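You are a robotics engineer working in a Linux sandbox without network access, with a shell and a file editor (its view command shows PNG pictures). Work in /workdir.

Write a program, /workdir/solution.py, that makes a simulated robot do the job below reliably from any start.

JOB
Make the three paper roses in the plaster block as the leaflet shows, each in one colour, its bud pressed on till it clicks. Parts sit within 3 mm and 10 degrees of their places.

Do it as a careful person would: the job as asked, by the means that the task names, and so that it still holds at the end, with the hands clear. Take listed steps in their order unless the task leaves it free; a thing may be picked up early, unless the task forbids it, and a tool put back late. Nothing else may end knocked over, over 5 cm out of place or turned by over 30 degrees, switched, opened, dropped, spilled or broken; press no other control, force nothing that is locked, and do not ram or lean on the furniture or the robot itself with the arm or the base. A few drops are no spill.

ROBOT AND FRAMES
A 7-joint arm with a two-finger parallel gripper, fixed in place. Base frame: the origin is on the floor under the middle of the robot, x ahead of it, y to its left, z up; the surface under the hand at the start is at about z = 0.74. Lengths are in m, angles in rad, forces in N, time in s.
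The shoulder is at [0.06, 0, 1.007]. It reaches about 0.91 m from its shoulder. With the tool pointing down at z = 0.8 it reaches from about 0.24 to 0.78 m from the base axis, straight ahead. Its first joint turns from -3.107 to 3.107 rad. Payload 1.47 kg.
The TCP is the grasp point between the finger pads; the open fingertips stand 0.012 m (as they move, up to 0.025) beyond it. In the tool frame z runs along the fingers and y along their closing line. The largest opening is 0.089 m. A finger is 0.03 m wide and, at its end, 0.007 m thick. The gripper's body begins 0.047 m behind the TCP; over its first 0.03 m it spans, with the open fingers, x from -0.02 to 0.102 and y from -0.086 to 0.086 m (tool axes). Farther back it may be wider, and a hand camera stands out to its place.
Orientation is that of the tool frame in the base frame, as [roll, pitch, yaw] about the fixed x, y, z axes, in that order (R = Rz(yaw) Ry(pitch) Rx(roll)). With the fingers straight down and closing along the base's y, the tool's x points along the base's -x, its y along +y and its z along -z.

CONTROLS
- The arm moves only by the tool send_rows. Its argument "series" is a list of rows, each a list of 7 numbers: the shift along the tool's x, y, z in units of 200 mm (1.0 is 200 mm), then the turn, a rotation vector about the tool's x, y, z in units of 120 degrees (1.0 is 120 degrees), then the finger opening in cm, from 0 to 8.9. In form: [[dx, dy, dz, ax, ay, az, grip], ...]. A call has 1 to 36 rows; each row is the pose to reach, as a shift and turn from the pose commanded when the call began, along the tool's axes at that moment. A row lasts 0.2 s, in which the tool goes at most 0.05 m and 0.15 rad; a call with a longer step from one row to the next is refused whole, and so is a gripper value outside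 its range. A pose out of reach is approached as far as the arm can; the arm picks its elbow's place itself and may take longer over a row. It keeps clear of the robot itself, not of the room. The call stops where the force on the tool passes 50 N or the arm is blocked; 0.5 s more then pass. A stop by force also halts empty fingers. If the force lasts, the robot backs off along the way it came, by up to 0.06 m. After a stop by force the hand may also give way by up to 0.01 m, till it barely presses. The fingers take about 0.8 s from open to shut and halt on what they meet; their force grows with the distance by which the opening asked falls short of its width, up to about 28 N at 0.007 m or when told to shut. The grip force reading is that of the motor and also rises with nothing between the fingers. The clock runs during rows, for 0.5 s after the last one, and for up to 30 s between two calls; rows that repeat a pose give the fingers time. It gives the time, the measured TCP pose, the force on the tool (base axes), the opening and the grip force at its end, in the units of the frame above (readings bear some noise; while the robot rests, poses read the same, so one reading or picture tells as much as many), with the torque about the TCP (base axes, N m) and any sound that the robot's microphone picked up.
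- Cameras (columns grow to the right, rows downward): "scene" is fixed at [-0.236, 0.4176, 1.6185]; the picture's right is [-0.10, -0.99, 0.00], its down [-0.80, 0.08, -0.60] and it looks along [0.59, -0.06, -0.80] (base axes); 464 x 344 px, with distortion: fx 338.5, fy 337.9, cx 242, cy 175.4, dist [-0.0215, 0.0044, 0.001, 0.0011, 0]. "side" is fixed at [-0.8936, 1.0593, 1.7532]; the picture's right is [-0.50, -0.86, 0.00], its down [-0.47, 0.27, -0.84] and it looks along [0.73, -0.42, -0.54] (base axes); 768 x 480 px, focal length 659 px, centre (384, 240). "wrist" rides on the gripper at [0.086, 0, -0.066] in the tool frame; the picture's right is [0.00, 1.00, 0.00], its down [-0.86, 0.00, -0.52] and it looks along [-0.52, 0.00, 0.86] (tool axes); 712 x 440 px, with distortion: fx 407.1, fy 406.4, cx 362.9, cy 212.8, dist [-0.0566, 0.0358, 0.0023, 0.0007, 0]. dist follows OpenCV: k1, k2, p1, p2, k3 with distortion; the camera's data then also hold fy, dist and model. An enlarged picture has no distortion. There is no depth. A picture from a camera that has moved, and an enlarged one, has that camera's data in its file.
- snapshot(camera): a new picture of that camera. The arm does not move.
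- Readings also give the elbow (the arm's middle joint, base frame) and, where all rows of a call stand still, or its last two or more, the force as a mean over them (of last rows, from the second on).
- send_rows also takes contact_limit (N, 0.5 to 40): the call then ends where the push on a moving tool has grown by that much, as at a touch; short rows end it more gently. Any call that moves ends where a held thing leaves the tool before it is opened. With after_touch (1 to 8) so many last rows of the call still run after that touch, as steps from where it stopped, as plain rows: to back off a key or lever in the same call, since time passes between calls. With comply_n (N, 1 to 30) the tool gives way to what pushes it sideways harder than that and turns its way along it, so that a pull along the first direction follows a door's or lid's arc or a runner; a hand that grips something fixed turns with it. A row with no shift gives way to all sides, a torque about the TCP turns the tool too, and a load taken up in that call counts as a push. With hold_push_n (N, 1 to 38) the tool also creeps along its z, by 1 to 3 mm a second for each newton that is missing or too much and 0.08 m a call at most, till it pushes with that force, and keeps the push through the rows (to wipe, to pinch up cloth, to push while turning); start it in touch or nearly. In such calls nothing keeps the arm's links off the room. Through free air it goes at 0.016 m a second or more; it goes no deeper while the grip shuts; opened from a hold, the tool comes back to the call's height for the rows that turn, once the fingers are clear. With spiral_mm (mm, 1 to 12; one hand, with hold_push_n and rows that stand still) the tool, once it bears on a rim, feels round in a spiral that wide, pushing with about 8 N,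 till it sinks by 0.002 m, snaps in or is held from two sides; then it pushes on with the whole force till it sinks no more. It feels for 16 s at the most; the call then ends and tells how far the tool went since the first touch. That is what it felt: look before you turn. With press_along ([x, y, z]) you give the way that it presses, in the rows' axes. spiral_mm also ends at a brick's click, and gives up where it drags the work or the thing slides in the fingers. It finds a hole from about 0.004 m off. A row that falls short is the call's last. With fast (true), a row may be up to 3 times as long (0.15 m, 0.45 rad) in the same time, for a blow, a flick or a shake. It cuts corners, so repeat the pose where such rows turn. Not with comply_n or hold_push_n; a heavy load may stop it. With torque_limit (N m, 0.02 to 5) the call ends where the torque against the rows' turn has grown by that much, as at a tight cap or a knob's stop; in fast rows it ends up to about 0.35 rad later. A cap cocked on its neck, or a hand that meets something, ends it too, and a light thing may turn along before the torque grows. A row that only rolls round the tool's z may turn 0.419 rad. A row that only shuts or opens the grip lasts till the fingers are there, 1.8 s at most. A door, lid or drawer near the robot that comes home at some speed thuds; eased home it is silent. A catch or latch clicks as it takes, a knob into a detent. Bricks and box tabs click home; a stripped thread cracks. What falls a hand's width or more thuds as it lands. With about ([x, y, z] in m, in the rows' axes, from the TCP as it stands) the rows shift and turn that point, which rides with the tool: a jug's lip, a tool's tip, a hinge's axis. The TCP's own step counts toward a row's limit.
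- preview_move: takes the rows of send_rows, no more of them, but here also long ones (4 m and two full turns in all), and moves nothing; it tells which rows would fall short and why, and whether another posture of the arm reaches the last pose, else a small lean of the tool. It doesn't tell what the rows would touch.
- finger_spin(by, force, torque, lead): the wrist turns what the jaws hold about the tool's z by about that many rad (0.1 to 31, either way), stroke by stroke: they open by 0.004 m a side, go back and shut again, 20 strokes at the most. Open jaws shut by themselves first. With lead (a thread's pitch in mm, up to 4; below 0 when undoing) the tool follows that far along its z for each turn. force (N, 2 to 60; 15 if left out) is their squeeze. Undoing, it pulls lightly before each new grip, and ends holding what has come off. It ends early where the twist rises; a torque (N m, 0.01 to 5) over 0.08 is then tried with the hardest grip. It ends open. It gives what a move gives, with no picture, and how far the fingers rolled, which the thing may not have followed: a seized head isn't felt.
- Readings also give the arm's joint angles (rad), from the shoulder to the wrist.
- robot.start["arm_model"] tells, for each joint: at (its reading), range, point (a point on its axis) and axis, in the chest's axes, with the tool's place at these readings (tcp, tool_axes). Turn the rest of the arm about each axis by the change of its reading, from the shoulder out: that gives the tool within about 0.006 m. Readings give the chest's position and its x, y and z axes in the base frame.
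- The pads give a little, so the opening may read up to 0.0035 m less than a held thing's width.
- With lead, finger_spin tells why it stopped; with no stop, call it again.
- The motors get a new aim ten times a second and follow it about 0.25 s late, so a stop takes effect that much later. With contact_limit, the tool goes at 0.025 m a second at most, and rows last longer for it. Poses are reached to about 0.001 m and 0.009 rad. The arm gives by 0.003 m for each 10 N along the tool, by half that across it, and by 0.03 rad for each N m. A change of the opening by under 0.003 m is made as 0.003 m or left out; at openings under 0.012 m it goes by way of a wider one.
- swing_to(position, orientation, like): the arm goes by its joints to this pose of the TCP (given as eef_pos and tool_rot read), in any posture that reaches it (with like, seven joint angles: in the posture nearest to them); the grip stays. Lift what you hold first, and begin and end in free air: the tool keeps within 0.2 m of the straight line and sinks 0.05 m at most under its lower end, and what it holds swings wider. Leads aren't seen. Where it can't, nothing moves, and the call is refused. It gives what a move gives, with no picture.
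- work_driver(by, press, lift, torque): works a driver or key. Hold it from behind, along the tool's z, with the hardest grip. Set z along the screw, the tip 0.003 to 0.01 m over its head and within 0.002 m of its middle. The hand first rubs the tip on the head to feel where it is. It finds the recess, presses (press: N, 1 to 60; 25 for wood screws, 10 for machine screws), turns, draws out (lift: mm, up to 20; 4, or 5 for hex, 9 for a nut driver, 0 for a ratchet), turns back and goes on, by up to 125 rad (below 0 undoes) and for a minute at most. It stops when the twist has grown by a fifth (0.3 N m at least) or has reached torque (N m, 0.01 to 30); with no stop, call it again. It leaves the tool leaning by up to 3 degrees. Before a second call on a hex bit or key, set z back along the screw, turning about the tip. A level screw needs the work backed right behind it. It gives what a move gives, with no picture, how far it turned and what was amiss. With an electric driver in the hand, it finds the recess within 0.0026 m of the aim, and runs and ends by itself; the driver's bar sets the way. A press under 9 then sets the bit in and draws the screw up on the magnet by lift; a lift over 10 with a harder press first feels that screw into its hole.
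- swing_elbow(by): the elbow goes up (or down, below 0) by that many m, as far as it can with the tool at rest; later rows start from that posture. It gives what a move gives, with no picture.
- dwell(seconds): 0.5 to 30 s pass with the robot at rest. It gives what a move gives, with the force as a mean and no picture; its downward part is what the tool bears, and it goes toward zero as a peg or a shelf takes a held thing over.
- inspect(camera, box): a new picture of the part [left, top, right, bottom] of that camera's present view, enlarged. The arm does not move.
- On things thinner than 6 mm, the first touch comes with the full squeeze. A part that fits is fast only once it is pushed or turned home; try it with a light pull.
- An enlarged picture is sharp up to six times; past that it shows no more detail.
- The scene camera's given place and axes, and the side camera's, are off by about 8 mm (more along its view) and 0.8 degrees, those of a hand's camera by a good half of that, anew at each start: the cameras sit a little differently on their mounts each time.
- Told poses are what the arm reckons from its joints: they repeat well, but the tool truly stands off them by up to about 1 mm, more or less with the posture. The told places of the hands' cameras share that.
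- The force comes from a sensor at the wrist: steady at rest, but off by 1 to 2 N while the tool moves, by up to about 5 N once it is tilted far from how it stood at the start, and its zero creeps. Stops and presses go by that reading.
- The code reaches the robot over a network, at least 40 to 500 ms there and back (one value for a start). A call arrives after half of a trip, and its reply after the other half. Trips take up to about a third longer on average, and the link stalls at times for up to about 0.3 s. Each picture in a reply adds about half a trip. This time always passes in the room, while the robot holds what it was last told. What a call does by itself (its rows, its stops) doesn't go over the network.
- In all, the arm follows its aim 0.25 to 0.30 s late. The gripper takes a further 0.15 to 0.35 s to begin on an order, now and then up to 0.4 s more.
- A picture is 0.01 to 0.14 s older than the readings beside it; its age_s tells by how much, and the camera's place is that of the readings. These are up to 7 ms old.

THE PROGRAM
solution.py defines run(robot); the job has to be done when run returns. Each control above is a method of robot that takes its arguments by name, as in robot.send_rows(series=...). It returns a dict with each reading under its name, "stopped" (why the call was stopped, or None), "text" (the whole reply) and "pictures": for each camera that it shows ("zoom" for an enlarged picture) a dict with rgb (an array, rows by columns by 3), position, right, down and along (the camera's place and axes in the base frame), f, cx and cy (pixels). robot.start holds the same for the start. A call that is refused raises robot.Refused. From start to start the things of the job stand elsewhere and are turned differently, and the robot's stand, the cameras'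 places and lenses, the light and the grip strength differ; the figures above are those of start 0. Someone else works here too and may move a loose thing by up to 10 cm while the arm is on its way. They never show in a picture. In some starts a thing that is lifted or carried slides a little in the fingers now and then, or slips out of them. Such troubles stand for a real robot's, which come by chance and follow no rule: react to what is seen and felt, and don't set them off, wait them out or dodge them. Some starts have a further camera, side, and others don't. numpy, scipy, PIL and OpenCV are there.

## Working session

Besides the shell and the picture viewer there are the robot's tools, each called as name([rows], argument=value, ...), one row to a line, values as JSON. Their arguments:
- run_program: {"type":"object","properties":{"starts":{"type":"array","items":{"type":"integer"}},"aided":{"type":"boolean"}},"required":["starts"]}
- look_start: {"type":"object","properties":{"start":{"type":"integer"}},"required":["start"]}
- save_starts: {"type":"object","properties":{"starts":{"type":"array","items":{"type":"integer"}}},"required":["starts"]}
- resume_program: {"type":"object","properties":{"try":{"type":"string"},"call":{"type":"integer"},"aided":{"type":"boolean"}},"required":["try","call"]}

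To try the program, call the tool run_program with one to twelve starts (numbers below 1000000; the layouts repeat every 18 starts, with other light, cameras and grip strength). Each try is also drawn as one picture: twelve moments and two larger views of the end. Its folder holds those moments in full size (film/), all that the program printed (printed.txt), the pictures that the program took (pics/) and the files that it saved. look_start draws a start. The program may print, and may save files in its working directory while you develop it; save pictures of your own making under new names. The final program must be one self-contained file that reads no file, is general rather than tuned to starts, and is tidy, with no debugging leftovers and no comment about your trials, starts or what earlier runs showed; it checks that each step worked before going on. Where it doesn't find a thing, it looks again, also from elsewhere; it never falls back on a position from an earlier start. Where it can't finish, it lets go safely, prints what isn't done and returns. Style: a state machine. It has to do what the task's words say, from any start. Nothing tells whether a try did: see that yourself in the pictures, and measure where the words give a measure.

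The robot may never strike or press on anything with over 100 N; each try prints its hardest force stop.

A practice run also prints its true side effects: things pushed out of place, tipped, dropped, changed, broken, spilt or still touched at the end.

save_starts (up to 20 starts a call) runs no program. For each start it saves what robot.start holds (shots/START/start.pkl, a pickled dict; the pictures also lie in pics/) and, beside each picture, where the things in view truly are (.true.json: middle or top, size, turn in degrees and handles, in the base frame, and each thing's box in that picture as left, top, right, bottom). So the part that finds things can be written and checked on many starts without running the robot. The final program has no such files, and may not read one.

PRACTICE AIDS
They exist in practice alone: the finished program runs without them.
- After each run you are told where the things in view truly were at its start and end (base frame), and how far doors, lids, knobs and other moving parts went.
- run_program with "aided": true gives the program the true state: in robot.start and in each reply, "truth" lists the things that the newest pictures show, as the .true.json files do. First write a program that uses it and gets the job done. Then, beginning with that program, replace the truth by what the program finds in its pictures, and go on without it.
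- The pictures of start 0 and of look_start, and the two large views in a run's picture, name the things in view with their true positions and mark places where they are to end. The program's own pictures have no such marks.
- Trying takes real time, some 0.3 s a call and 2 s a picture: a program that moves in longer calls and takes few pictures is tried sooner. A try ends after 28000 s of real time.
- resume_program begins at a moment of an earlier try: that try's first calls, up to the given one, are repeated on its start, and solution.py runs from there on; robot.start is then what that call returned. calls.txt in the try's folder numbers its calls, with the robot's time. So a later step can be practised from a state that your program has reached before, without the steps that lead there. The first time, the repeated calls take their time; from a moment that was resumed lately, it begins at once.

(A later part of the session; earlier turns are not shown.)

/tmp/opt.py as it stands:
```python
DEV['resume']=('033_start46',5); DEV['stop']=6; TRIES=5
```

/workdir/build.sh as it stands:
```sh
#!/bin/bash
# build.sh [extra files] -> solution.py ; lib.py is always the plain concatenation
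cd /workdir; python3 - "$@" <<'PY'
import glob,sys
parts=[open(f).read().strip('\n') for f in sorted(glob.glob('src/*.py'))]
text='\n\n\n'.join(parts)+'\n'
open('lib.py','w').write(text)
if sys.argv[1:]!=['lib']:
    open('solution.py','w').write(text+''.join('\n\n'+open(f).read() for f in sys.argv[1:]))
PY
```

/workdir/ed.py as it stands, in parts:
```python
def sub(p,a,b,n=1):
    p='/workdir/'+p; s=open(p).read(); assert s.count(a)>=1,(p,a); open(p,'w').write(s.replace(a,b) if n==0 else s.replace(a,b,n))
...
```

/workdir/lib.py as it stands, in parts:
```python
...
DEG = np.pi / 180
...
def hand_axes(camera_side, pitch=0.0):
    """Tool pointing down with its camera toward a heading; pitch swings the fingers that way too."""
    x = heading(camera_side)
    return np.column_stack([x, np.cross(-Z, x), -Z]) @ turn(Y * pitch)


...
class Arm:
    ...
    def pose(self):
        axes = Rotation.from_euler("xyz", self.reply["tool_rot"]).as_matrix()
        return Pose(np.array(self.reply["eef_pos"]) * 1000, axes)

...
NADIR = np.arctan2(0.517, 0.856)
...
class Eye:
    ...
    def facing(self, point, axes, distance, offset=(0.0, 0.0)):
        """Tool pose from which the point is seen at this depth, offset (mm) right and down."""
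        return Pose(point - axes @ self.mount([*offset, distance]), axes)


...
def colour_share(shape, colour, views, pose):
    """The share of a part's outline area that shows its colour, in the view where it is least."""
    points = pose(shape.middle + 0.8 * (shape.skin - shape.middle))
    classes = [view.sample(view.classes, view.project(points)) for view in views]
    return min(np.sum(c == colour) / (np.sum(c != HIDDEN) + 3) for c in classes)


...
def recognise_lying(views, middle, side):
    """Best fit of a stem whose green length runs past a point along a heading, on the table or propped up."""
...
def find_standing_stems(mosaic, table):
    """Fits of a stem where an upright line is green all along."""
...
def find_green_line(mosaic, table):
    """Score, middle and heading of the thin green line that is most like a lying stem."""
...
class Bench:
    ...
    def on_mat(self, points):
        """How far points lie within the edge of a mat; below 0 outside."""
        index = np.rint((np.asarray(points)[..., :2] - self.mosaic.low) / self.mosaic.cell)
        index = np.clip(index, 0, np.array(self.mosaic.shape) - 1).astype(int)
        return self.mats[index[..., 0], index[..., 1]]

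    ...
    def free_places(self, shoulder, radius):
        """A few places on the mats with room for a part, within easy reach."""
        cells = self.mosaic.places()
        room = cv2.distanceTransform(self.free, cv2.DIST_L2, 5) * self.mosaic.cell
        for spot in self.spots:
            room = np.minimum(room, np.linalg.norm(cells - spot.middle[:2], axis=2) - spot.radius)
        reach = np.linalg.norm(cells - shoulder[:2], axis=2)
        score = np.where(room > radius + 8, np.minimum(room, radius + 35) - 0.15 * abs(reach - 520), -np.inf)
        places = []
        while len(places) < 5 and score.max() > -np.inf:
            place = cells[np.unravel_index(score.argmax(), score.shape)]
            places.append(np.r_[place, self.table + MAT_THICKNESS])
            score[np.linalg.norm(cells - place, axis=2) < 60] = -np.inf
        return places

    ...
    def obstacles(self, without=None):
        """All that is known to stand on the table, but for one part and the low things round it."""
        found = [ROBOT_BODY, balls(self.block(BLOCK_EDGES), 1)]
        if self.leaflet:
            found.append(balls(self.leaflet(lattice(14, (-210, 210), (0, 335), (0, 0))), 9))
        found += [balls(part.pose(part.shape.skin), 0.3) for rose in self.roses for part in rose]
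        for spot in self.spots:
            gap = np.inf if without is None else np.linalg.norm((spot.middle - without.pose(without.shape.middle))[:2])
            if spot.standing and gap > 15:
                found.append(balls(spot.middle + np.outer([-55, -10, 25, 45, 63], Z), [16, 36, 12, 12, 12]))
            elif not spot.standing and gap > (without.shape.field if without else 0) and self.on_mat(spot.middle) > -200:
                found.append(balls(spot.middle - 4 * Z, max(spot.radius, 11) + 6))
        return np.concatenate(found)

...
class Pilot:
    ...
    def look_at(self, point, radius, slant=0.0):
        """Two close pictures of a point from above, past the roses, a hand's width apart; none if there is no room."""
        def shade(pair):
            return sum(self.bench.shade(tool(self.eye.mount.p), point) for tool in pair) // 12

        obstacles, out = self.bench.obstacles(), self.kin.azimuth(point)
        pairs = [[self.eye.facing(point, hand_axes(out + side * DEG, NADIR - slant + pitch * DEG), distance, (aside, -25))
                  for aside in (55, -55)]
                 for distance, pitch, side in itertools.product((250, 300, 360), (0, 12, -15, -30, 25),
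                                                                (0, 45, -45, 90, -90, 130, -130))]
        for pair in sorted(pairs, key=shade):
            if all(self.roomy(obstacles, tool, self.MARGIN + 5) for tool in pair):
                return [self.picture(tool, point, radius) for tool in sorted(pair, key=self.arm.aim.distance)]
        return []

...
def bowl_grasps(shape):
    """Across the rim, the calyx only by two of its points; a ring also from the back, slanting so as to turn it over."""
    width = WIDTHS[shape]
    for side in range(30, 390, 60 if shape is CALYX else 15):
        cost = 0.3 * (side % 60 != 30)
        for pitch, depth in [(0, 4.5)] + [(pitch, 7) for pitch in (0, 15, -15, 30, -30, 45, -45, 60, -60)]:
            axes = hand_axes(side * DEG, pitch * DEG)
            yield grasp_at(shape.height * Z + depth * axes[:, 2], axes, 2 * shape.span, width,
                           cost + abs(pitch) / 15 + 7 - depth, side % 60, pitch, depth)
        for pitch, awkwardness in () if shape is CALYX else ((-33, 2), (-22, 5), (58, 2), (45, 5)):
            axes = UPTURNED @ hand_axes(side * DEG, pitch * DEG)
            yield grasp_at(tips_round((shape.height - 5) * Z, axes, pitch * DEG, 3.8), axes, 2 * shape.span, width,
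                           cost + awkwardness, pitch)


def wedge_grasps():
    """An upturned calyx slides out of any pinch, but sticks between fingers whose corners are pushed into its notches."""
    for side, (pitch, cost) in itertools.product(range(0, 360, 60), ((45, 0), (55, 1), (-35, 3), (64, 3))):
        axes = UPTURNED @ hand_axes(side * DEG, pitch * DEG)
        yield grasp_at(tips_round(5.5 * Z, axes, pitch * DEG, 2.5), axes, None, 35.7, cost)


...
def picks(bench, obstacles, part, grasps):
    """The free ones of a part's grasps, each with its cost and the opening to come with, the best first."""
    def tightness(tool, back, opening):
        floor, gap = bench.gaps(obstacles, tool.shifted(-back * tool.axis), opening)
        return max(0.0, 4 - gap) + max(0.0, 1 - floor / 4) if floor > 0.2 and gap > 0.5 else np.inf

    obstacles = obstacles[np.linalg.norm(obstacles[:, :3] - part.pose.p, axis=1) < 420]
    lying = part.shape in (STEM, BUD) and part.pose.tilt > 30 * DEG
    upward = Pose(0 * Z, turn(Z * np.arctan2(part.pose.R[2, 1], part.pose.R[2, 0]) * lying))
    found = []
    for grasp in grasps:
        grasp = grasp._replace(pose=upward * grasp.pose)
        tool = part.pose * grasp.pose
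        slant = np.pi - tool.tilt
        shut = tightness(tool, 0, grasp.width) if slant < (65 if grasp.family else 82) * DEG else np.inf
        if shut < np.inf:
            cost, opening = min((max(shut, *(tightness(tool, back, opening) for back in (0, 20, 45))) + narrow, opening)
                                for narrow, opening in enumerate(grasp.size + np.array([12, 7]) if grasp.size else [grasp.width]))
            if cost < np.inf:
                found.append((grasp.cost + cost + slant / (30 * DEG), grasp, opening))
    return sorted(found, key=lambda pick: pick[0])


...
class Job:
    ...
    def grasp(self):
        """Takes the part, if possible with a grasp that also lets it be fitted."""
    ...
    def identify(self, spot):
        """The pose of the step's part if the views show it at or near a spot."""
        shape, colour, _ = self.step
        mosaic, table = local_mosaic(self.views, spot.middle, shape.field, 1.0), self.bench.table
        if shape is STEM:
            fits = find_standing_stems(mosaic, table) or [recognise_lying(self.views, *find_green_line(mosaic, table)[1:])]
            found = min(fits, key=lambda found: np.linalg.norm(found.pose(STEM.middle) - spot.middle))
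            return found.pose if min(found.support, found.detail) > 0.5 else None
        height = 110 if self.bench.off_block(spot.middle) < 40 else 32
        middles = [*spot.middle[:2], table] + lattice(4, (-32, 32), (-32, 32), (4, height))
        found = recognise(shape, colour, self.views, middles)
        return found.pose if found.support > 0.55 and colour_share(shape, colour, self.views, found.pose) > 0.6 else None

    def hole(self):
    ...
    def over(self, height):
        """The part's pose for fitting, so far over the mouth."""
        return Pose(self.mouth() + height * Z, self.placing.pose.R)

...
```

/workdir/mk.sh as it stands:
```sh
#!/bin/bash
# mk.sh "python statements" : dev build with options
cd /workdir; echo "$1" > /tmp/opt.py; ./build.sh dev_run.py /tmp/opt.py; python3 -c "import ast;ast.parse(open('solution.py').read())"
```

```bash
cd /workdir; cat src/a_eye.py src/b_shapes.py src/c_parts.py
```

```text
# ---------------------------------------------------------------- the hand camera

CAMERA = Pose([86.3, 0, -65.9], np.column_stack([Y, unit([-0.856, 0, -0.517]), unit([-0.517, 0, 0.856])]))
NADIR = np.arctan2(0.517, 0.856)
HIDDEN, DARK, MAT, WOOD, GREEN, RED, CREAM, PINK, PLASTER = range(9)
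COLOURS = GREEN, RED, CREAM, PINK


def chroma(rgb):
    """Warmth (red over blue) and tint (magenta over green) of each pixel, and its red level."""
    smooth = cv2.GaussianBlur(rgb.astype(np.float32), (0, 0), 1.0)
    r, g, b = np.moveaxis(np.log(smooth + 8), -1, 0)
    return r - b, (r + b) / 2 - g, smooth[..., 0]


class Palette:
    """Names colours. The cutting mats, on which the green parts stand, give the white balance."""

    def __init__(self, views):
        samples = []
        for view in views:
            warmth, tint, level = chroma(view.rgb)
            green = cv2.morphologyEx(np.uint8((tint < -0.28) & (level > 15)), cv2.MORPH_OPEN, np.ones((5, 5)))
            gap = cv2.distanceTransform(1 - green, cv2.DIST_L2, 3)
            near = (gap > 6) & (gap < 25) & (level > 50) & (abs(tint) < 0.2)
            samples.append(np.column_stack([warmth[near], tint[near]]))
        samples = np.concatenate(samples)
        self.known = len(samples) > 200
        self.mat = np.zeros(2)
        if self.known:
            coolest = np.percentile(samples[:, 0], 20)
            self.mat = np.median(samples[abs(samples[:, 0] - coolest) < 0.04], axis=0)

    def classify(self, rgb):
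        """Class of each pixel. CREAM takes in white plaster and paper as well."""
        warmth, tint, level = chroma(rgb)
        warmth, tint = warmth - self.mat[0], tint - self.mat[1]
        wood = warmth + tint > np.interp(level, [110, 160, 215, 245], [0.35, 0.32, 0.28, 0.25])
        pale = warmth > np.interp(level, [60, 110, 150, 210, 230], [0.22, 0.10, 0.06, 0.05, -1])
        red = (tint > 0.42) & (warmth + tint > 1.15)
        pink = tint > np.interp(level, [25, 32, 55, 65], [1, 0.28, 0.25, 0.17])
        return np.select([tint < -0.2, red, pink, level < 45, wood, pale & (tint < 0.09)],
                         [GREEN, RED, PINK, DARK, WOOD, CREAM], MAT)

    def is_white(self, rgb):
        """Which pixels are whiter than the cream paper."""
        warmth, tint, _ = chroma(rgb)
        return (warmth - self.mat[0] < 0.17) & (tint - self.mat[1] > -0.2)


class View:
    """An undistorted picture of the hand camera with the tool pose that it was taken from."""

    def __init__(self, eye, picture, tcp, screens):
        self.eye, self.screens, self.masks = eye, screens, {}
        self.f = picture["f"]
        self.centre = np.array([picture["cx"], picture["cy"]], float)
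        self.rgb = picture["rgb"]
        self.size = np.array(self.rgb.shape[1::-1])
        if "dist" in picture:
            lens = np.array([[self.f, 0, picture["cx"]], [0, picture["fy"], picture["cy"]], [0, 0, 1]])
            ideal = lens.copy()
            ideal[1, 1] = self.f
            maps = cv2.initUndistortRectifyMap(lens, np.array(picture["dist"], float), None, ideal,
                                               tuple(self.size), cv2.CV_32FC1)
            self.rgb = cv2.remap(self.rgb, *maps, cv2.INTER_CUBIC, borderMode=cv2.BORDER_REPLICATE)
        axes = np.column_stack([picture["right"], picture["down"], picture["along"]])
        self.tool = Pose(tcp, Rotation.from_matrix(axes @ CAMERA.R.T).as_matrix())

    @property
    def camera(self):
        return self.tool * self.eye.mount

    def project(self, points, camera=None):
        d = (camera or self.camera).local(points)
        return self.centre + self.f * d[..., :2] / np.maximum(d[..., 2:], 1.0)

    def rays(self, pixels):
        d = (np.asarray(pixels, float) - self.centre) / self.f
        return unit(np.concatenate([d, np.ones_like(d[..., :1])], -1) @ self.camera.R.T)

    def on_plane(self, pixels, height):
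        rays, eye = self.rays(pixels), self.camera.p
        return eye + rays * (height - eye[2]) / np.minimum(rays[..., 2:], -1e-3)

    def scale(self, point):
        """Pixels per mm at this point."""
        return self.f / max(self.camera.local(point)[2], 1.0)

    def contains(self, pixels, margin=0):
        return np.all((pixels >= margin) & (pixels <= self.size - 1 - margin), axis=-1)

    def sample(self, image, pixels, outside=0):
        """Nearest values of an image of this view."""
        index = np.clip(np.rint(pixels), 0, self.size - 1).astype(int)
        return np.where(self.contains(pixels), image[index[..., 1], index[..., 0]], outside)

    @cached_property
    def smooth(self):
        return cv2.GaussianBlur(self.rgb.astype(np.float32), (0, 0), 0.9)

    @cached_property
    def grain(self):
        """The usual change of colour over two pixels where there is no edge."""
        return np.median(np.linalg.norm(self.smooth[::3, 2::3] - self.smooth[::3, :-2:3], axis=2))

    def outline_mask(self, bodies):
        """Mask of convex bodies, each given by points."""
        mask = np.zeros(self.rgb.shape[:2], np.uint8)
        for body in bodies:
            cv2.fillConvexPoly(mask, cv2.convexHull(np.int32(np.clip(self.project(body), -1e4, 1e4))), 1)
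        return mask > 0

    @cached_property
    def covered(self):
        """Mask of the pixels that the hand and its load hide."""
        return self.outline_mask(self.tool(body) for body in self.screens)

    @cached_property
    def classes(self):
        return np.where(self.covered, HIDDEN, self.eye.palette.classify(self.rgb)).astype(np.uint8)

    def forget(self):
        """Drops the masks, which depend on the camera's mount."""
        self.masks = {}
        for name in ("covered", "classes"):
            vars(self).pop(name, None)

    def behind(self, bodies):
        """This view, for things that lie behind these convex bodies."""
        self.screens += [self.tool.local(body) for body in bodies]
        self.forget()
        return self

    def near(self, colour):
        """Mask of the pixels of a colour and their neighbours."""
        if colour not in self.masks:
            mask = cv2.morphologyEx(np.uint8(self.classes == colour), cv2.MORPH_OPEN, np.ones((3, 3)))
            self.masks[colour] = cv2.dilate(mask, np.ones((9, 9))) > 0
        return self.masks[colour]

    def evidence(self, colour):
        """Maps of where a colour is and of how near its edges are, from 0 to 1; a half where nothing is seen."""
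        if (colour, "evidence") not in self.masks:
            shades = np.uint8(100 * np.log(self.smooth / 25 + 1))
            edges = (cv2.Canny(shades, 15, 30, L2gradient=True) > 0) & self.near(colour)
            gap = cv2.distanceTransform(np.uint8(~edges), cv2.DIST_L2, 3) * 250 / self.f
            self.masks[colour, "evidence"] = np.where(self.classes == HIDDEN, 0.5,
                                                      [self.classes == colour, np.exp(-gap ** 2 / 6)])
        return self.masks[colour, "evidence"]


class Eye:
    """Takes pictures with the hand camera and holds its calibration."""

    def __init__(self, arm):
        self.arm = arm
        self.mount = CAMERA
        self.palette = None
        self.lens = arm.robot.start["pictures"].get("wrist") or self._snapshot()
        self.size = np.array(self.lens["rgb"].shape[1::-1])

    def _snapshot(self):
        return self.arm.robot.snapshot(camera="wrist")["pictures"]["wrist"]

    def _screens(self, load):
        """Convex bodies in the tool frame that block the view: the fingers and what they carry."""
        bodies = list(corners(finger_boxes(self.arm.opening + 1) + [-1, 1]))
        return bodies if load is None else bodies + [load]

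    def _pixels(self, points):
        d = self.mount.local(points)
        return [self.lens["cx"], self.lens["cy"]] + self.lens["f"] * d[..., :2] / np.maximum(d[..., 2:], 10)

    def wide(self):
        return View(self, self._snapshot(), self.arm.pose.p, self._screens(None))

    def close(self, centre, radius, load=None):
        """Enlarged picture of a ball round a point."""
        point = self.arm.pose.local(centre)
        half = np.clip(self.lens["f"] * radius / max(self.mount.local(point)[2], 40), 36, self.size[1] / 2 - 1)
        half = np.array([max(half, 59), half])
        middle = np.clip(self._pixels(point), half, self.size - half)
        reply = self.arm.robot.inspect(camera="wrist", box=[int(v) for v in np.r_[middle - half, middle + half]])
        return View(self, reply["pictures"]["zoom"], self.arm.pose.p, self._screens(load))

    def sees(self, tool, centre, radius, load=None):
        """Whether a ball would be in free view from a tool pose."""
        point = tool.local(centre)
        pixel, margin = self._pixels(point), self.lens["f"] * radius / max(self.mount.local(point)[2], 10)
        hulls = [cv2.convexHull(np.float32(self._pixels(body))) for body in self._screens(load)]
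        return (np.all((pixel > margin + 10) & (pixel < self.size - margin - 10))
                and all(cv2.pointPolygonTest(hull, pixel.tolist(), True) < -margin for hull in hulls))

    def facing(self, point, axes, distance, offset=(0.0, 0.0)):
        """Tool pose from which the point is seen at this depth, offset (mm) right and down."""
        return Pose(point - axes @ self.mount([*offset, distance]), axes)
# ---------------------------------------------------------------- shapes of the things

def samples(line, spacing=2.5):
    """Evenly spaced points of a polyline and its direction at each."""
    line = np.asarray(line, float)
    run = np.r_[0, np.cumsum(np.linalg.norm(np.diff(line, axis=0), axis=1))]
    marks = np.linspace(0, run[-1], 2 * max(1, int(round(run[-1] / spacing))) + 1)
    points = np.column_stack([np.interp(marks, run, line[:, k]) for k in range(3)])
    return points[1::2], unit(points[2::2] - points[:-2:2])


def circle(radius, height, x=0.0, count=24):
    angles = np.linspace(0, 2 * np.pi, count, endpoint=False)
    ring = np.column_stack([np.cos(angles), np.sin(angles), 0 * angles])
    return radius * ring + [x, 0, height], np.cross(Z, ring)


class Shape:
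    """A part that is round about its z axis, with further outlines. The origin is its underside."""

    period = 2 * np.pi
    limb_weight = 1.0

    def __init__(self, name, profile, outlines=(), details=()):
        self.name = name
        self.profile = np.array(profile, float)
        self.height = self.profile[-1, 1]
        curves = [*outlines, *details]
        self.points = np.concatenate([np.zeros((0, 3))] + [c[0] for c in curves])
        self.tangents = np.concatenate([np.zeros((0, 3))] + [c[1] for c in curves])
        self.details = [c[0] for c in details]
        self.is_detail = np.arange(len(self.points)) >= sum(len(c[0]) for c in outlines)
        rows, slopes = samples(np.insert(self.profile, 1, 0, axis=1), 1.5)
        turns = np.array([turn(Z * a) for a in np.linspace(0, 2 * np.pi, 37)])
        self.surface = np.einsum("aij,rj->rai", turns, rows)
        self.normals = np.einsum("aij,rj->rai", turns, np.cross(Y, slopes))
        self.middle = Z * (self.profile[0, 1] + self.height) / 2

    @cached_property
    def skin(self):
        """Points that span the part."""
        surface = self.surface[::2, :-1:3].reshape(-1, 3)
        return np.r_[surface[self.covers(surface)], self.points[::2]]

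    @cached_property
    def bodies(self):
        """Points that span the round part and each detail."""
        return [self.skin[np.hypot(*self.skin.T[:2]) < self.profile[:, 0].max() + 1], *self.details]

    @cached_property
    def radius(self):
        return np.linalg.norm(self.skin - self.middle, axis=1).max()

    @property
    def field(self):
        """How far round the part's middle the bench is looked at closely."""
        return max(62.0, self.radius + 30)

    def covers(self, points):
        """Whether the wall is there at these points of the round surface."""
        return np.ones(points.shape[:-1], bool)

    def wall(self, points):
        """The part's radius at the height and in the direction of these points."""
        return np.interp(points[..., 2], self.profile[:, 1], self.profile[:, 0], left=0, right=0)

    def rays(self, points, eye):
        return points[:, None] + np.arange(1.5, 50, 1.5)[:, None] * unit(eye - points)[:, None]

    def hides(self, points, eye):
        path = self.rays(points, eye)
        return np.any(np.hypot(path[..., 0], path[..., 1]) < self.wall(path) - 0.3, axis=1)

    def limb(self, eye):
        """Where the round surface turns away from the eye, with its normals there."""
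        grid = np.concatenate([self.surface, self.normals], axis=-1)
        facing = np.sum((eye - self.surface) * self.normals, axis=-1)
        found = []
        for first, second in ((np.s_[:-1, :-1], np.s_[1:, :-1]), (np.s_[:, :-1], np.s_[:, 1:])):
            a, b = facing[first], facing[second]
            flips = a * b < 0
            share = (a[flips] / (a[flips] - b[flips]))[:, None]
            found.append(grid[first][flips] * (1 - share) + grid[second][flips] * share)
        found = np.concatenate(found)
        found = found[self.covers(found[:, :3])]
        return found[:, :3], unit(found[:, 3:])

    def edges(self, eye):
        """Edges seen from the eye: points, normals across the line of sight, weights, detail flags."""
        limb, outward = self.limb(eye)
        points = np.r_[self.points, limb]
        normals = np.r_[unit(np.cross(self.tangents, self.points - eye)), outward]
        weights = np.r_[np.ones(len(self.points)), np.full(len(limb), self.limb_weight)]
        detail = np.r_[self.is_detail, np.zeros(len(limb), bool)]
        seen = ~self.hides(points + np.r_[0 * self.points, 0.5 * outward], eye)
        return points[seen], normals[seen], weights[seen], detail[seen]


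class Bowl(Shape):
    """Six petals round a hub. One petal's rim is given as (angle in degrees, radius, height)."""

    period = np.pi / 3
    limb_weight = 0.3
    HUB = 5.0

    def __init__(self, name, profile, rim):
        angles, radii, heights = np.array(rim, float).T
        self.rim = angles * DEG, heights
        self.span = radii.max()
        petals = [np.column_stack([radii * np.cos(a), radii * np.sin(a), heights])
                  for a in angles * DEG + self.period * np.arange(6)[:, None]]
        super().__init__(name, profile, [samples(petal, self.span / 12) for petal in petals],
                         [circle(5.47, self.HUB), circle(2.58, self.HUB, count=16), circle(2.58, 0, count=16)])

    def covers(self, points):
        angle = wrap(np.arctan2(points[..., 1], points[..., 0]), self.period)
        return points[..., 2] < np.interp(angle, *self.rim)

    def hides(self, points, eye):
        path = self.rays(points, eye)
        radius, height = np.hypot(path[..., 0], path[..., 1]), path[..., 2]
        inside = radius < np.interp(height, self.profile[:, 1], self.profile[:, 0], left=0)
        which, step = np.nonzero(inside[:, 1:] != inside[:, :-1])
        crossing = (path[which, step] + path[which, step + 1]) / 2
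        hidden = np.any((radius < 5.3) & (height > 0) & (height < self.HUB - 0.2), axis=1)
        hidden[which[self.covers(crossing - 0.5 * Z)]] = True
        return hidden


class Roll(Shape):
    """A round body that ends in a rolled strip. The strip's top is given every 30 degrees from its outer end."""

    def __init__(self, name, profile, pitch, tops):
        self.outer, self.shoulder = profile[-1]
        self.pitch, self.tops = pitch, (np.arange(len(tops)) * 30 * DEG, tops)
        angles = np.linspace(0, self.tops[0][-1], 41)
        radii = self.outer - pitch * angles / (2 * np.pi)
        edge = np.column_stack([radii * np.cos(angles), radii * np.sin(angles), np.interp(angles, *self.tops)])
        rim = circle(self.outer, self.shoulder)
        super().__init__(name, [*profile, (self.outer, max(tops))], [circle(*profile[0]), samples(edge, 1.8)],
                         [(rim[0][13:], rim[1][13:]), samples([rim[0][0], edge[0]], 1.0)])
        strip = self.surface[:, 0, 2] > self.shoulder
        self.surface[strip, :, :2] *= 1 - pitch / self.outer * np.linspace(0, 1, 37)[:, None]

    def covers(self, points):
        return points[..., 2] < np.interp(np.arctan2(points[..., 1], points[..., 0]) % (2 * np.pi), *self.tops)

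    def wall(self, points):
        turns = np.arctan2(points[..., 1], points[..., 0]) / (2 * np.pi) % 1
        return (super().wall(points) - self.pitch * turns * (points[..., 2] > self.shoulder)) * self.covers(points)


class Slab(Shape):
    """A flat face given by its outlines alone."""

    period = np.pi

    def __init__(self, name, outlines, details=()):
        super().__init__(name, [(0, -1), (0, 0)], outlines, details)

    def covers(self, points):
        return np.zeros(points.shape[:-1], bool)


def leaf(base, tip, across, widths):
    """Outline of a flat leaf from its half widths along the midrib."""
    midrib = np.linspace(base, tip, len(widths))
    side = np.outer(widths, unit(across))
    return samples(np.r_[midrib[1:] + side[1:], (midrib - side)[-2:0:-1]])


def rectangle(x, y, spacing):
    corners = np.array([(x[0], y[0], 0), (x[1], y[0], 0), (x[1], y[1], 0), (x[0], y[1], 0)], float)
    return [samples([a, b], spacing) for a, b in zip(corners, np.roll(corners, -1, axis=0))]
CALYX = Bowl("calyx", [(5.5, 0), (10, 0.7), (14.6, 2), (19.5, 4.1), (23.7, 7.5), (26.6, 10)],
             [(-28.3, 14.6, 2), (-22.3, 17.2, 3), (-16.8, 19.5, 4.1), (-11.3, 21.8, 5.6), (-5.3, 24, 7.5),
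              (0.7, 26.4, 9.8), (6.7, 24, 7.5), (12.7, 21.8, 5.6), (18.2, 19.5, 4.1), (23.7, 17.2, 3),
              (29.7, 14.6, 2)])
LARGE = Bowl("large ring", [(5.5, 0), (12, 1.5), (17.6, 4), (21.3, 7.2), (25.5, 12), (28.7, 18)],
             [(-36.6, 23.7, 10.7), (-30.6, 25.7, 13.6), (-23.6, 27, 15.8), (-16.6, 27.9, 17.1), (-6.6, 28.5, 17.9),
              (3.4, 28.7, 18), (13.4, 28.5, 17.3), (23.4, 27.7, 15.5), (30.4, 26.6, 13.3), (34, 25.8, 11.8)])
MEDIUM = Bowl("medium ring", [(5.5, 0), (10.3, 1.8), (14.9, 5), (17.8, 9), (19.8, 14.5), (22.2, 20)],
              [(-35, 19, 13.9), (-29, 20, 16.3), (-23, 20.9, 18.1), (-16, 21.5, 19.2), (-7, 22, 20), (2, 22.2, 20),
               (11, 22.2, 19.7), (20, 21.9, 18.6), (27, 21.3, 17.1), (33, 20.6, 15.1)])
SMALL = Bowl("small ring", [(5.5, 0), (7.8, 2), (10.9, 5.5), (12.8, 10), (13.9, 15), (15.2, 20.4)],
             [(-36, 12.9, 15), (-30, 13.5, 17.3), (-23, 14.1, 18.8), (-17, 14.6, 19.8), (-7, 15, 20.4), (3, 15.2, 20.4),
              (13, 15.25, 20), (23, 14.9, 18.7), (29, 14.4, 17.1), (33, 14.2, 15.8)])
BUD = Roll("bud", [(5.42, 0), (7.72, 7), (7.72, 20)], 1.56,
           [25.6, 26.3, 26.1, 24.8, 24.9, 25.8, 26.5, 26.3, 25.3, 24.9, 26.2, 27, 26.8, 26, 25.9])
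LEAF = [0, 5.2, 8.4, 9.7, 8.9, 6.7, 3.6, 0]
STEM = Shape("stem", [(2, 0), (3, 2.5), (3, 97.5), (6.5, 105.5), (6.5, 108), (2, 108.1), (2, 135.5), (0.9, 139)],
             [circle(6.5, 108), circle(2, 0, count=12), circle(0.9, 139, count=8)],
             [leaf((0.5, 0, 45.8), (29.9, 0, 63.9), (-0.23, 1, 0.39), LEAF),
              leaf((-0.5, 0, 55.8), (-29.9, 0, 73.9), (0.23, -1, 0.39), LEAF)])
SPIKE = Shape("spike", [(2, 112), (2, 135.5), (0.9, 139)], [circle(0.9, 139, count=8)])
COLLAR = 108.0
HOLES = np.array([-80.0, 0.0, 80.0])
BLOCK_SIZE = np.array([236.0, 58.0, 50.0])
BLOCK = Slab("block", rectangle((-118, 118), (-29, 29), 5), [circle(3.5, 0, x, 16) for x in HOLES])
LEAFLET_SIZE = np.array([420.0, 335.0])
LEAFLET_SLOPE = 60 * DEG
LEAFLET = Slab("leaflet", rectangle((-210, 210), (0, 335), 10))
MAT_THICKNESS = 6.0
```

```bash
cd /workdir; cat src/d_fit.py src/e_survey.py; awk 'length>120{print FILENAME": "FNR": "length}' src/*.py
```

```text
# ---------------------------------------------------------------- fitting shapes to pictures

Fit = namedtuple("Fit", "pose support detail count")
Prior = namedtuple("Prior", "pose axes spread")
COARSE, FINE = (6, 5, 4, 3, 2), (2, 1.5, 1, 0.8, 0.6)
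CLOSE, WIDE = (3, 2.5, *FINE), (4, 3, 2.5, *FINE)


def find_edges(view, points, normals, reach, colour):
    """How far along each normal (mm) the picture shows an edge, how clearly, and where it can be seen."""
    if not len(points):
        return np.zeros(0), np.zeros(0), np.zeros(0, bool)
    pixels = view.project(points)
    across = view.project(points + normals) - pixels
    scale = np.maximum(np.linalg.norm(across, axis=1), 1e-3)
    across = across / scale[:, None]
    step = max(1.0, reach * np.median(scale) / 8)
    count = max(2, int(np.ceil(reach * np.median(scale) / step))) + 2
    ticks = step * np.arange(-count, count + 1)
    line = pixels[:, None] + ticks[:, None] * across[:, None]
    aside = 1.5 * step * (across[:, ::-1] * [1, -1])[:, None]
    values = sum(cv2.remap(view.smooth, np.float32(line + k * aside), None, cv2.INTER_LINEAR,
                           borderMode=cv2.BORDER_REPLICATE) for k in (-1, 0, 1)) / 3
    change = values[:, 2:] - values[:, :-2]
    slope = np.linalg.norm(change, axis=2)
    before, here, after = slope[:, :-2], slope[:, 1:-1], slope[:, 2:]
    contrast = np.linalg.norm(change[:, 1:-1] / (values[:, 2:-2] + 25), axis=2)
    clarity = (here >= before) & (here >= after) & (contrast > 0.015) & (here > 2.5 * view.grain)
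    clarity = clarity * contrast / (contrast + 0.05)
    if colour is not None:
        clarity = clarity * np.where(view.sample(view.near(colour), line[:, 2:-2]), 1, 0.2)
    clarity = clarity * ~view.sample(view.covered, line[:, 2:-2], True)
    pick = np.arange(len(points)), np.argmax(clarity * np.exp(-0.5 * (ticks[2:-2] / ticks[-3]) ** 2), axis=1)
    bend = np.minimum(before - 2 * here + after, -1e-6)[pick]
    offset = ticks[2:-2][pick[1]] + step * np.clip(0.5 * (before - after)[pick] / bend, -0.5, 0.5)
    return offset / scale, clarity[pick], ~view.sample(view.covered, pixels, True)


def fit(shape, colour, views, pose, reaches=FINE, prior=None, squeezed=False, screens=()):
    """Moves a shape till its edges lie on those of the pictures.

    Each view's camera may be a little off its told place. A squeezed part may be narrower along the
    fingers' closing line. Screens are other parts that may hide it. The result tells
    which share of all edges and of the details was found in place.
    """
    colour = None if shape is STEM else colour
    prior = prior or Prior(pose, np.eye(3), [15, 15, 15, 0.5, 0.5, 0.5])
    closing, extras = views[0].tool.R[:, 1], np.zeros(1 + 3 * len(views))
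    pull = np.eye(6 + len(extras))
    pull[:3, :3] = pull[3:6, 3:6] = prior.axes.T
    pull /= np.r_[prior.spread, 0.04 if squeezed else 1e-6, [0.3 if len(views) > 1 else 1e-6] * 3 * len(views)][:, None]
    for reach in reaches:
        centre, data = pose(shape.middle), []
        for k, view in enumerate(views):
            eye = view.camera.p
            points, normals, weights, detail = shape.edges(pose.local(eye))
            points, normals = pose(points), normals @ pose.R.T
            arms = points - centre
            points += extras[0] * np.outer(arms @ closing, closing) + extras[1 + 3 * k:4 + 3 * k]
            offsets, clarity, seen = find_edges(view, points, normals, reach, colour)
            for screen in screens:
                seen &= ~screen.shape.hides(screen.pose.local(points), screen.pose.local(eye))
            data.append(np.column_stack([offsets, clarity, weights, detail, normals, np.cross(arms, normals),
                                         (arms @ closing) * (normals @ closing),
                                         np.kron(np.eye(len(views))[k], normals)])[seen])
        data = np.concatenate(data)
        (offsets, clarity, weights, detail), J = data[:, :4].T, data[:, 4:]
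        away = np.r_[centre - prior.pose(shape.middle), turn_vector(pose.R @ prior.pose.R.T), extras]
        step = 0 * away
        for tolerance in reach * np.array([0.6, 0.4, 0.3]):
            trust = weights * clarity / (1 + ((offsets - J @ step) / tolerance) ** 2) / (0.1 + 0.4 * reach) ** 2
            step = np.linalg.solve(J.T * trust @ J + pull.T @ pull, J.T * trust @ offsets - pull.T @ pull @ away)
        R = turn(step[3:6]) @ pose.R
        pose, extras = Pose(centre + step[:3] - R @ shape.middle, R), extras + step[6:]
    tolerance = max(0.15, 0.55 / views[0].scale(centre)) + 0.2 * reach
    hits = weights * np.minimum(2.5 * clarity, 1) * np.exp(-0.5 * ((offsets - J @ step) / tolerance) ** 2)
    return Fit(pose, hits.sum() / (weights.sum() + 3), hits @ detail / (detail.sum() + 3), len(hits))


def colour_share(shape, colour, views, pose):
    """The share of a part's outline area that shows its colour, in the view where it is least."""
    points = pose(shape.middle + 0.8 * (shape.skin - shape.middle))
    classes = [view.sample(view.classes, view.project(points)) for view in views]
    return min(np.sum(c == colour) / (np.sum(c != HIDDEN) + 3) for c in classes)


def merit(result):
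    return result.support + 0.3 * result.detail


def seek(shape, colour, views, pose, spread, screens=()):
    """Best fit of a part that keeps about its attitude, from places up to 6 mm round a pose."""
    asides = [*3 * compass(7), *6 * compass(13)]
    fits = []
    for aside, reaches in [(0 * Z, FINE), (0 * Z, WIDE)] + [(aside, FINE) for aside in asides]:
        start = pose.shifted(aside)
        fits.append(fit(shape, colour, views, start, reaches, Prior(start, np.eye(3), spread), screens=screens))
        if fits[-1].support > 0.8:
            break
    return max(fits, key=merit)


def likeness(shape, colour, views, R, middles):
    """For each place of a part's middle, how well the views show its colour within and edges along its outline."""
    def mean(image, points):
        return view.sample(image, view.project(middles[:, None] + (points - shape.middle) @ R.T), 0.5).mean(axis=1)

    score = 0
    for view in views:
        points = shape.edges(shape.middle + (view.camera.p - middles.mean(axis=0)) @ R)[0][::3]
        area, edges = view.evidence(colour)
        score += mean(edges, points) + mean(area, 0.85 * points[::2] + 0.15 * shape.middle)
    return score


def recognise(shape, colour, views, middles):
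    """Best fit of a loose ring or bud that has its middle among these points; the likely attitudes come first."""
    pixels = [view.project(middles) for view in views]
    shown = np.array([view.sample(view.near(colour), at) for view, at in zip(views, pixels)])
    hidden = np.array([view.sample(view.classes, at) == HIDDEN for view, at in zip(views, pixels)])
    middles = middles[np.all(shown | hidden, axis=0) & np.any(shown, axis=0)]
    if isinstance(shape, Bowl):
        groups = [(0, 1), (20, 6), (180, 1)], [(40, 12), (60, 14), (80, 16), (100, 16), (120, 14), (140, 12), (160, 6)]
        turns, spins = (0, 20, 40), (0, 20, -20)
    else:
        groups = [(90, 18)], [(0, 1), (30, 8), (60, 14), (120, 14), (150, 8), (180, 1)]
        turns, spins = (0,), range(0, 360, 20)
    fits = [Fit(Pose(0 * Z), 0, 0, 0)]
    for group in groups if len(middles) else ():
        starts = []
        for R in (turn(side * tilt * DEG) @ turn(Z * spin * DEG)
                  for tilt, count in group for side in compass(count) for spin in turns):
            score = likeness(shape, colour, views, R, middles)
            starts.append((score.max(), Pose(middles[score.argmax()] - R @ shape.middle, R)))
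        rough = [fit(shape, colour, views, start, COARSE[1:]) for _, start in sorted(starts, key=lambda s: -s[0])[:60]]
        fits += [fit(shape, colour, views, r.pose * Pose(0 * Z, turn(Z * spin * DEG)), CLOSE)
                 for r in sorted(rough, key=merit)[-5:] for spin in spins]
        if max(fits, key=merit).support > 0.75:
            break
    return max(fits, key=merit)


def recognise_stem(views, attitudes, middles, spread):
    """Best fit of a stem, begun from the attitudes and places in which most of its shaft and leaves show green."""
    marks = [0.85 * outline[::2] + 0.15 * outline.mean(axis=0) for outline in STEM.details]
    marks = np.concatenate([*marks, circle(5, COLLAR, count=12)[0], np.outer(np.arange(3, COLLAR, 4), Z)])
    starts, fits = [], []
    for R in attitudes:
        points = middles[:, None] + (marks - COLLAR / 2 * Z) @ R.T
        green = sum(view.sample(view.classes, view.project(points)) == GREEN for view in views).sum(axis=1)
        starts.append((green.max(), Pose(middles[green.argmax()] - COLLAR / 2 * R[:, 2], R)))
    for _, start in sorted(starts, key=lambda entry: -entry[0])[:24]:
        fits += [fit(STEM, None, views, start, reaches, Prior(start, np.eye(3), spread))
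                 for reaches in (WIDE, COARSE + FINE)]
        if len(fits) > 6 and max(fits, key=merit).detail > 0.75:
            break
    return max(fits, key=merit)


def recognise_standing(views, foot):
    """Best fit of a stem that stands about upright near a point."""
    return recognise_stem(views, [turn(Z * spin * DEG) for spin in range(0, 360, 10)],
                          foot + COLLAR / 2 * Z + lattice(2, (-12, 12), (-12, 12), (0, 0)), [4, 4, 2, 0.02, 0.02, 0.5])


def recognise_lying(views, middle, side):
    """Best fit of a stem whose green length runs past a point along a heading, on the table or propped up."""
    fits = []
    for sides, slopes, heights in (((0,), (-10, 0, 10), (-6, 3)), ((-6, 0, 6), range(-40, 41, 10), (0, 45))):
        attitudes = [turn(Z * (side + (end + aside) * DEG)) @ turn(Y * (90 + slope) * DEG) @ turn(Z * spin * DEG)
                     for end, aside, slope, spin in itertools.product((0, 180), sides, slopes, range(0, 360, 30))]
        middles = middle + lattice(4.5, (-9, 9), (-9, 9), heights) @ turn(Z * side).T
        fits.append(recognise_stem(views, attitudes, middles, [15, 15, 15, 0.5, 0.5, 0.5]))
        if fits[-1].support > 0.7:
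            break
    return max(fits, key=merit)


def recognise_held(shape, view, pose, opening):
    """Best fit of a part in the fingers. Unless it is plainly as before, it is sought slid and swivelled."""
    def attempt(start, reaches):
        prior = Prior(start, view.tool.R, [2, 0.7, 1.5, 0.03 if shape is STEM else 0.1, 0.08, 0.06])
        return fit(shape, None, [view], start, reaches, prior, isinstance(shape, Bowl))

    def likelihood(result):
        return merit(result) - 0.15 * np.linalg.norm(result.pose.axis - pose.axis)

    best = attempt(pose, WIDE)
    if best.support > 0.76:
        return best
    pads = view.tool * Pose((finger_reach(opening) - 6) * Z)
    swivel = 5 / np.linalg.norm(pose(shape.skin) - pads.p, axis=1).max()
    rolls = (-1, 0, 1) if isinstance(shape, Bowl) else (0,)
    starts = [pads * Pose([x, 0, z], turn(swivel * np.array([roll, pitch, 0]))) * pads.inverse() * pose
              for x, z, roll, pitch in itertools.product((-6, 0, 6), (-5, 0, 5), rolls, range(-4, 5))]
    rough = sorted((attempt(start, COARSE[1:]) for start in starts), key=likelihood)[-4:] + [best]
    spins = {BUD: range(-60, 61, 15), STEM: (-15, 0, 15)}.get(shape, (-8, 0, 8))
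    fits = [attempt(r.pose * Pose(0 * Z, turn(Z * spin * DEG)), CLOSE) for r in rough for spin in spins]
    return max(fits + [best], key=likelihood)
# ---------------------------------------------------------------- finding things on the bench

class Mosaic:
    """Colour classes of several views, laid on level planes of a grid."""

    def __init__(self, views, low, high, cell):
        self.views, self.low, self.cell = views, np.array(low, float), cell
        self.shape = tuple(np.int32((np.array(high) - low) / cell))

    def place(self, index):
        return self.low + self.cell * np.array(index)

    def places(self):
        return self.place(np.moveaxis(np.indices(self.shape), 0, -1))

    def layers(self, height):
        """What each view shows at the cells of a plane."""
        corners = np.float32(list(itertools.product(*[(0, 20)] * 2)))
        for view in self.views:
            middle = (view.on_plane(view.centre, height)[:2] - self.low) / self.cell
            cells = np.float32(corners + np.rint(middle))
            pixels = view.project(np.column_stack([self.place(cells), np.full(4, height)]))
            warp = cv2.getPerspectiveTransform(cells[:, ::-1].copy(), np.float32(pixels))
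            yield cv2.warpPerspective(view.classes, warp, self.shape[::-1],
                                      flags=cv2.INTER_NEAREST | cv2.WARP_INVERSE_MAP)

    def shares(self, height, blind=(HIDDEN, PLASTER)):
        """For each class, the share of the views that show it at each cell of a plane. Blind ones don't count."""
        counts = np.zeros((PLASTER + 1, *self.shape), np.float32)
        for layer in self.layers(height):
            counts += layer == np.arange(PLASTER + 1)[:, None, None]
        counts[list(blind)] = 0
        return counts / np.maximum(counts.sum(axis=0), min(2, len(self.views)))

    def match(self, image, template, radius, angles):
        """Best place and turn of a template, a function of its own coordinates, and its score."""
        ticks = self.cell * np.arange(-int(radius / self.cell), int(radius / self.cell) + 1)
        x, y = np.meshgrid(ticks, ticks, indexing="ij")
        best = -np.inf, None, None
        for angle in angles:
            kernel = template(x * np.cos(angle) + y * np.sin(angle), y * np.cos(angle) - x * np.sin(angle))
            score = cv2.filter2D(image, -1, np.float32(kernel), borderType=cv2.BORDER_CONSTANT)
            peak = np.unravel_index(score.argmax(), score.shape)
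            if score[peak] > best[0]:
                best = score[peak], self.place(peak), angle
        return best


def bench_mosaic(views, cell):
    return Mosaic(views, (-300, -900), (1100, 1000), cell)


def local_mosaic(views, centre, reach, cell):
    return Mosaic(views, centre[:2] - reach, centre[:2] + reach, cell)


def disc(radius):
    return cv2.getStructuringElement(cv2.MORPH_ELLIPSE, [2 * int(radius) + 1] * 2)


def find_block(views, top):
    """Rough pose of the block's top face: a pale bar with nothing pale round it."""
    def bar(u, v):
        inner, outer = (abs(u) < 116) & (abs(v) < 27), (abs(u) < 140) & (abs(v) < 52)
        band = outer & ~((abs(u) < 124) & (abs(v) < 35))
        return inner / inner.sum() - band / band.sum()

    mosaic = bench_mosaic(views, 4.0)
    score, place, angle = mosaic.match(mosaic.shares(top)[CREAM], bar, 150, np.arange(0, 180, 4) * DEG)
    return Pose([*place, top], turn(Z * angle)) if score > 0.55 else None


def find_leaflet(views, block, table):
    """Pose of the leaflet's lower edge: a printed card near the block with bare table round its foot."""
    def card(u, v):
        inner = (abs(u) < 205) & (v > 4) & (v < 60)
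        front = (abs(u) < 205) & (v < -4) & (v > -30)
        sides = (abs(u) > 225) & (abs(u) < 260) & (v > -30) & (v < 40)
        return inner / inner.sum() - 0.5 * front / front.sum() - 0.5 * sides / sides.sum()

    mosaic = local_mosaic(views, block.p, 600, 6.0)
    shares = mosaic.shares(table + 4)
    paper = shares[[CREAM, PINK, RED]].sum(axis=0) - shares[[WOOD, MAT]].sum(axis=0)
    angles = np.arctan2(block.p[1], block.p[0]) + np.arange(-160, -20, 3) * DEG
    score, place, angle = mosaic.match(paper, card, 270, angles)
    if score < 1.35:
        return None
    rough = Pose([*place, table + 4], turn(Z * angle) @ turn(X * LEAFLET_SLOPE))
    prior = Prior(rough, turn(Z * angle), [10, 10, 1, 0.01, 0.01, 0.1])
    return fit(LEAFLET, CREAM, facing_views(views, rough.p, 4), rough, (15, 12, 8, 6, 4, 3), prior).pose


def facing_views(views, point, count):
    """The views that have a point nearest to their middle."""
    return sorted(views, key=lambda view: np.linalg.norm(view.project(point) - view.centre))[:count]


Spot = namedtuple("Spot", "colour middle radius standing")


def find_standing_stems(mosaic, table):
    """Fits of a stem where an upright line is green all along."""
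    heights = table + np.array([36, 50, 80, 92, 104, 112])
    score = cv2.GaussianBlur(sum(mosaic.shares(z)[GREEN] for z in heights) / len(heights), (0, 0), 1.4 / mosaic.cell)
    places, fits = mosaic.places(), []
    while score.max() > 0.55:
        gaps = np.linalg.norm(places - places[np.unravel_index(score.argmax(), score.shape)], axis=2)
        weights = np.where(gaps < 36, np.maximum(score - 0.8 * score.max(), 0), 0)
        foot = np.r_[np.tensordot(weights, places) / weights.sum(), table + MAT_THICKNESS]
        score[gaps < 36] = 0
        fits.append(recognise_standing(facing_views(mosaic.views, foot + STEM.middle, 3), foot))
    return [found for found in fits if found.detail > 0.6]


def find_green_line(mosaic, table):
    """Score, middle and heading of the thin green line that is most like a lying stem."""
    def shaft(u, v):
        weights = (abs(u) < COLLAR / 2) * np.select([abs(v) < 3, abs(v) < 12], [1.0, -0.15])
        return weights / np.sum(weights > 0)

    green = np.max([mosaic.shares(table + z)[GREEN] for z in (6, 14, 22)], axis=0)
    score, place, angle = mosaic.match(green, shaft, 58, np.arange(0, 180, 2) * DEG)
    return score, np.r_[place, table + 14], angle


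def find_spots(mosaic, height, blind):
    """Small patches of the parts' colours, each with the radius of the largest circle that it holds."""
    shares, cell, spots = mosaic.shares(height, blind), mosaic.cell, []
    for colour in COLOURS:
        mask = cv2.morphologyEx(np.uint8(shares[colour] > 0.55), cv2.MORPH_OPEN, disc(2.5 / cell))
        mask = cv2.morphologyEx(mask, cv2.MORPH_CLOSE, disc(5 / cell))
        _, labels, stats, _ = cv2.connectedComponentsWithStats(mask)
        mask[stats[labels, cv2.CC_STAT_AREA] * cell ** 2 > 8000] = 0
        depth = cv2.distanceTransform(mask, cv2.DIST_L2, 5) * cell
        room = cv2.GaussianBlur(depth, (0, 0), 3 / cell)
        while room.max() > 3.5:
            peak = np.unravel_index(room.argmax(), room.shape)
            spots.append(Spot(colour, np.r_[mosaic.place(peak), height], max(float(depth[peak]), 3.0), False))
            cv2.circle(room, [int(v) for v in peak[::-1]], int((1.2 * depth[peak] + 6) / cell), 0, -1)
    return spots


def find_hole(view, guess, reach):
    """Pixel of the dark spot on the pale block within so many mm of a guessed point, or None."""
    scale, pixel = view.scale(guess), view.project(guess)
    half = int((reach + 8) * scale)
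    if not view.contains(pixel, half):
        return None
    corner = np.int32(pixel) - half
    window = np.s_[corner[1]:corner[1] + 2 * half + 1, corner[0]:corner[0] + 2 * half + 1]
    grey = view.smooth[window].mean(axis=2)
    ground = cv2.morphologyEx(grey, cv2.MORPH_CLOSE, np.ones([int(5 * scale) * 2 + 1] * 2))
    darkness = np.clip((0.9 - grey / np.maximum(ground, 1)) / 0.35, 0, 1)
    count, labels, stats, middles = cv2.connectedComponentsWithStats(np.uint8(darkness > 0.1))
    for k in sorted(range(1, count), key=lambda k: np.linalg.norm(middles[k] - half)):
        spot = cv2.dilate(np.uint8(labels == k), np.ones((3, 3))) > 0
        around = (cv2.dilate(np.uint8(spot), np.ones([int(3 * scale) * 2 + 1] * 2)) > 0) & ~spot
        if (15 < darkness[spot].sum() / scale ** 2 < 70 and max(stats[k, 2:4]) < 11 * scale + 3
                and np.mean(view.classes[window][around] == CREAM) > 0.85):
            moments = cv2.moments(darkness * spot)
            return corner + np.array([moments["m10"], moments["m01"]]) / moments["m00"]
    return None


def calibrate(eye, views, block):
    """Sets the camera's mount from the block's holes; gives the block's pose, or None if too few agree."""
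    def unpack(x):
        return (Pose(CAMERA.p + x[:3], turn(x[3:6]) @ CAMERA.R),
                Pose(block.p + x[6:9], turn(Z * x[9]) @ block.R))

    def misses(x):
        mount, top = unpack(x)
        errors = [view.project(top(hole * X), view.tool * mount) - pixel for view, hole, pixel in spots]
        return np.r_[np.ravel(errors) / 0.5, x / [6, 6, 6, 0.012, 0.012, 0.012, 20, 20, 4, 0.2]]

    x, top = np.zeros(10), block
    for reach in (16, 6):
        spots = [(view, hole, find_hole(view, top(hole * X), reach)) for view in views for hole in HOLES]
        spots = [spot for spot in spots if spot[2] is not None]
        if len(spots) < 10:
            return None
        x = least_squares(misses, x, loss="soft_l1", x_scale=[1, 1, 1, .002, .002, .002, 1, 1, 1, .01]).x
        eye.mount, top = unpack(x)
    return top if np.median(abs(misses(x)[:-10])) < 1.5 else None
src/f_bench.py: 154: 121
src/g_motion.py: 108: 122
src/h_grasp.py: 28: 121
src/h_grasp.py: 43: 122
src/h_grasp.py: 114: 130
src/i_job.py: 389: 123
src/i_job.py: 395: 121
```

```bash
cd /workdir; python3 - <<'E'
from ed import *
sub('src/a_eye.py','''        self.known = len(samples) > 200
        self.mat = np.zeros(2)
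        if self.known:
''','''        self.mat = np.zeros(2)
        if len(samples) > 200:
''')
sub('src/c_parts.py','LEAFLET_SIZE = np.array([420.0, 335.0])\n','')
sub('src/f_bench.py','''            elif not spot.standing and gap > (without.shape.field if without else 0) and self.on_mat(spot.middle) > -200:
''','''            elif not spot.standing and gap > field and self.on_mat(spot.middle) > -200:
''')
sub('src/f_bench.py','''        for spot in self.spots:
            gap = np.inf if without is None else np.linalg.norm((spot.middle - without.pose(without.shape.middle))[:2])
''','''        field = without.shape.field if without else 0
        for spot in self.spots:
            gap = np.linalg.norm((spot.middle - without.pose(without.shape.middle))[:2]) if without else np.inf
''')
sub('src/g_motion.py','''        pairs = [[self.eye.facing(point, hand_axes(out + side * DEG, NADIR - slant + pitch * DEG), distance, (aside, -25))
                  for aside in (55, -55)]
                 for distance, pitch, side in itertools.product((250, 300, 360), (0, 12, -15, -30, 25),
                                                                (0, 45, -45, 90, -90, 130, -130))]
''','''        attitudes = [hand_axes(out + side * DEG, NADIR - slant + pitch * DEG)
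                     for pitch in (0, 12, -15, -30, 25) for side in (0, 45, -45, 90, -90, 130, -130)]
        pairs = [[self.eye.facing(point, axes, distance, (aside, -25)) for aside in (55, -55)]
                 for distance in (250, 300, 360) for axes in attitudes]
''')
sub('src/h_grasp.py','"""Across the rim, the calyx only by two of its points; a ring also from the back, slanting so as to turn it over."""','"""Across the rim, the calyx only by two of its points; a ring also from the back, slanting to turn it over."""')
sub('src/h_grasp.py','"""An upturned calyx slides out of any pinch, but sticks between fingers whose corners are pushed into its notches."""','"""An upturned calyx slides out of a pinch, but sticks between fingers with their corners in its notches."""')
sub('src/h_grasp.py','''            cost, opening = min((max(shut, *(tightness(tool, back, opening) for back in (0, 20, 45))) + narrow, opening)
                                for narrow, opening in enumerate(grasp.size + np.array([12, 7]) if grasp.size else [grasp.width]))
''','''            openings = (grasp.size + 12, grasp.size + 7) if grasp.size else (grasp.width,)
            cost, opening = min((max(shut, *(tightness(tool, back, opening) for back in (0, 20, 45))) + narrow, opening)
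                                for narrow, opening in enumerate(openings))
''')
sub('src/i_job.py','''            fits = find_standing_stems(mosaic, table) or [recognise_lying(self.views, *find_green_line(mosaic, table)[1:])]
''','''            fits = find_standing_stems(mosaic, table)
            fits = fits or [recognise_lying(self.views, *find_green_line(mosaic, table)[1:])]
''')
sub('src/i_job.py','''        return found.pose if found.support > 0.55 and colour_share(shape, colour, self.views, found.pose) > 0.6 else None
''','''        right = found.support > 0.55 and colour_share(shape, colour, self.views, found.pose) > 0.6
        return found.pose if right else None
''')
E
grep -n LEAFLET_SIZE src/*.py; awk 'length>120{print FILENAME": "FNR": "length}' src/*.py; ./build.sh lib; python3 -m pyflakes lib.py 2>&1 | head; python3 - <<'E'
import re,ast
s=open('/workdir/lib.py').read()
t=ast.parse(s)
names=set()
for n in ast.walk(t):
    if isinstance(n,(ast.FunctionDef,ast.ClassDef)): names.add(n.name)
    if isinstance(n,ast.Name) and isinstance(n.ctx,ast.Store): names.add(n.id)
    if isinstance(n,ast.Attribute) and isinstance(n.ctx,ast.Store): names.add(n.attr)
print([n for n in names if len(re.findall(r'\b'+n+r'\b',s))<2])
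E
```

```text
python3.13: No module named pyflakes
['__call__', '__mul__']
```

```bash
cd /workdir; rm -rf /tmp/src_043; cp -r src /tmp/src_043; ./mk.sh "pass"; du -sh runs; df -h /workdir | tail -1
```

```text
8.9G	runs
/dev/vda        252G   11G   71G  13% /
```

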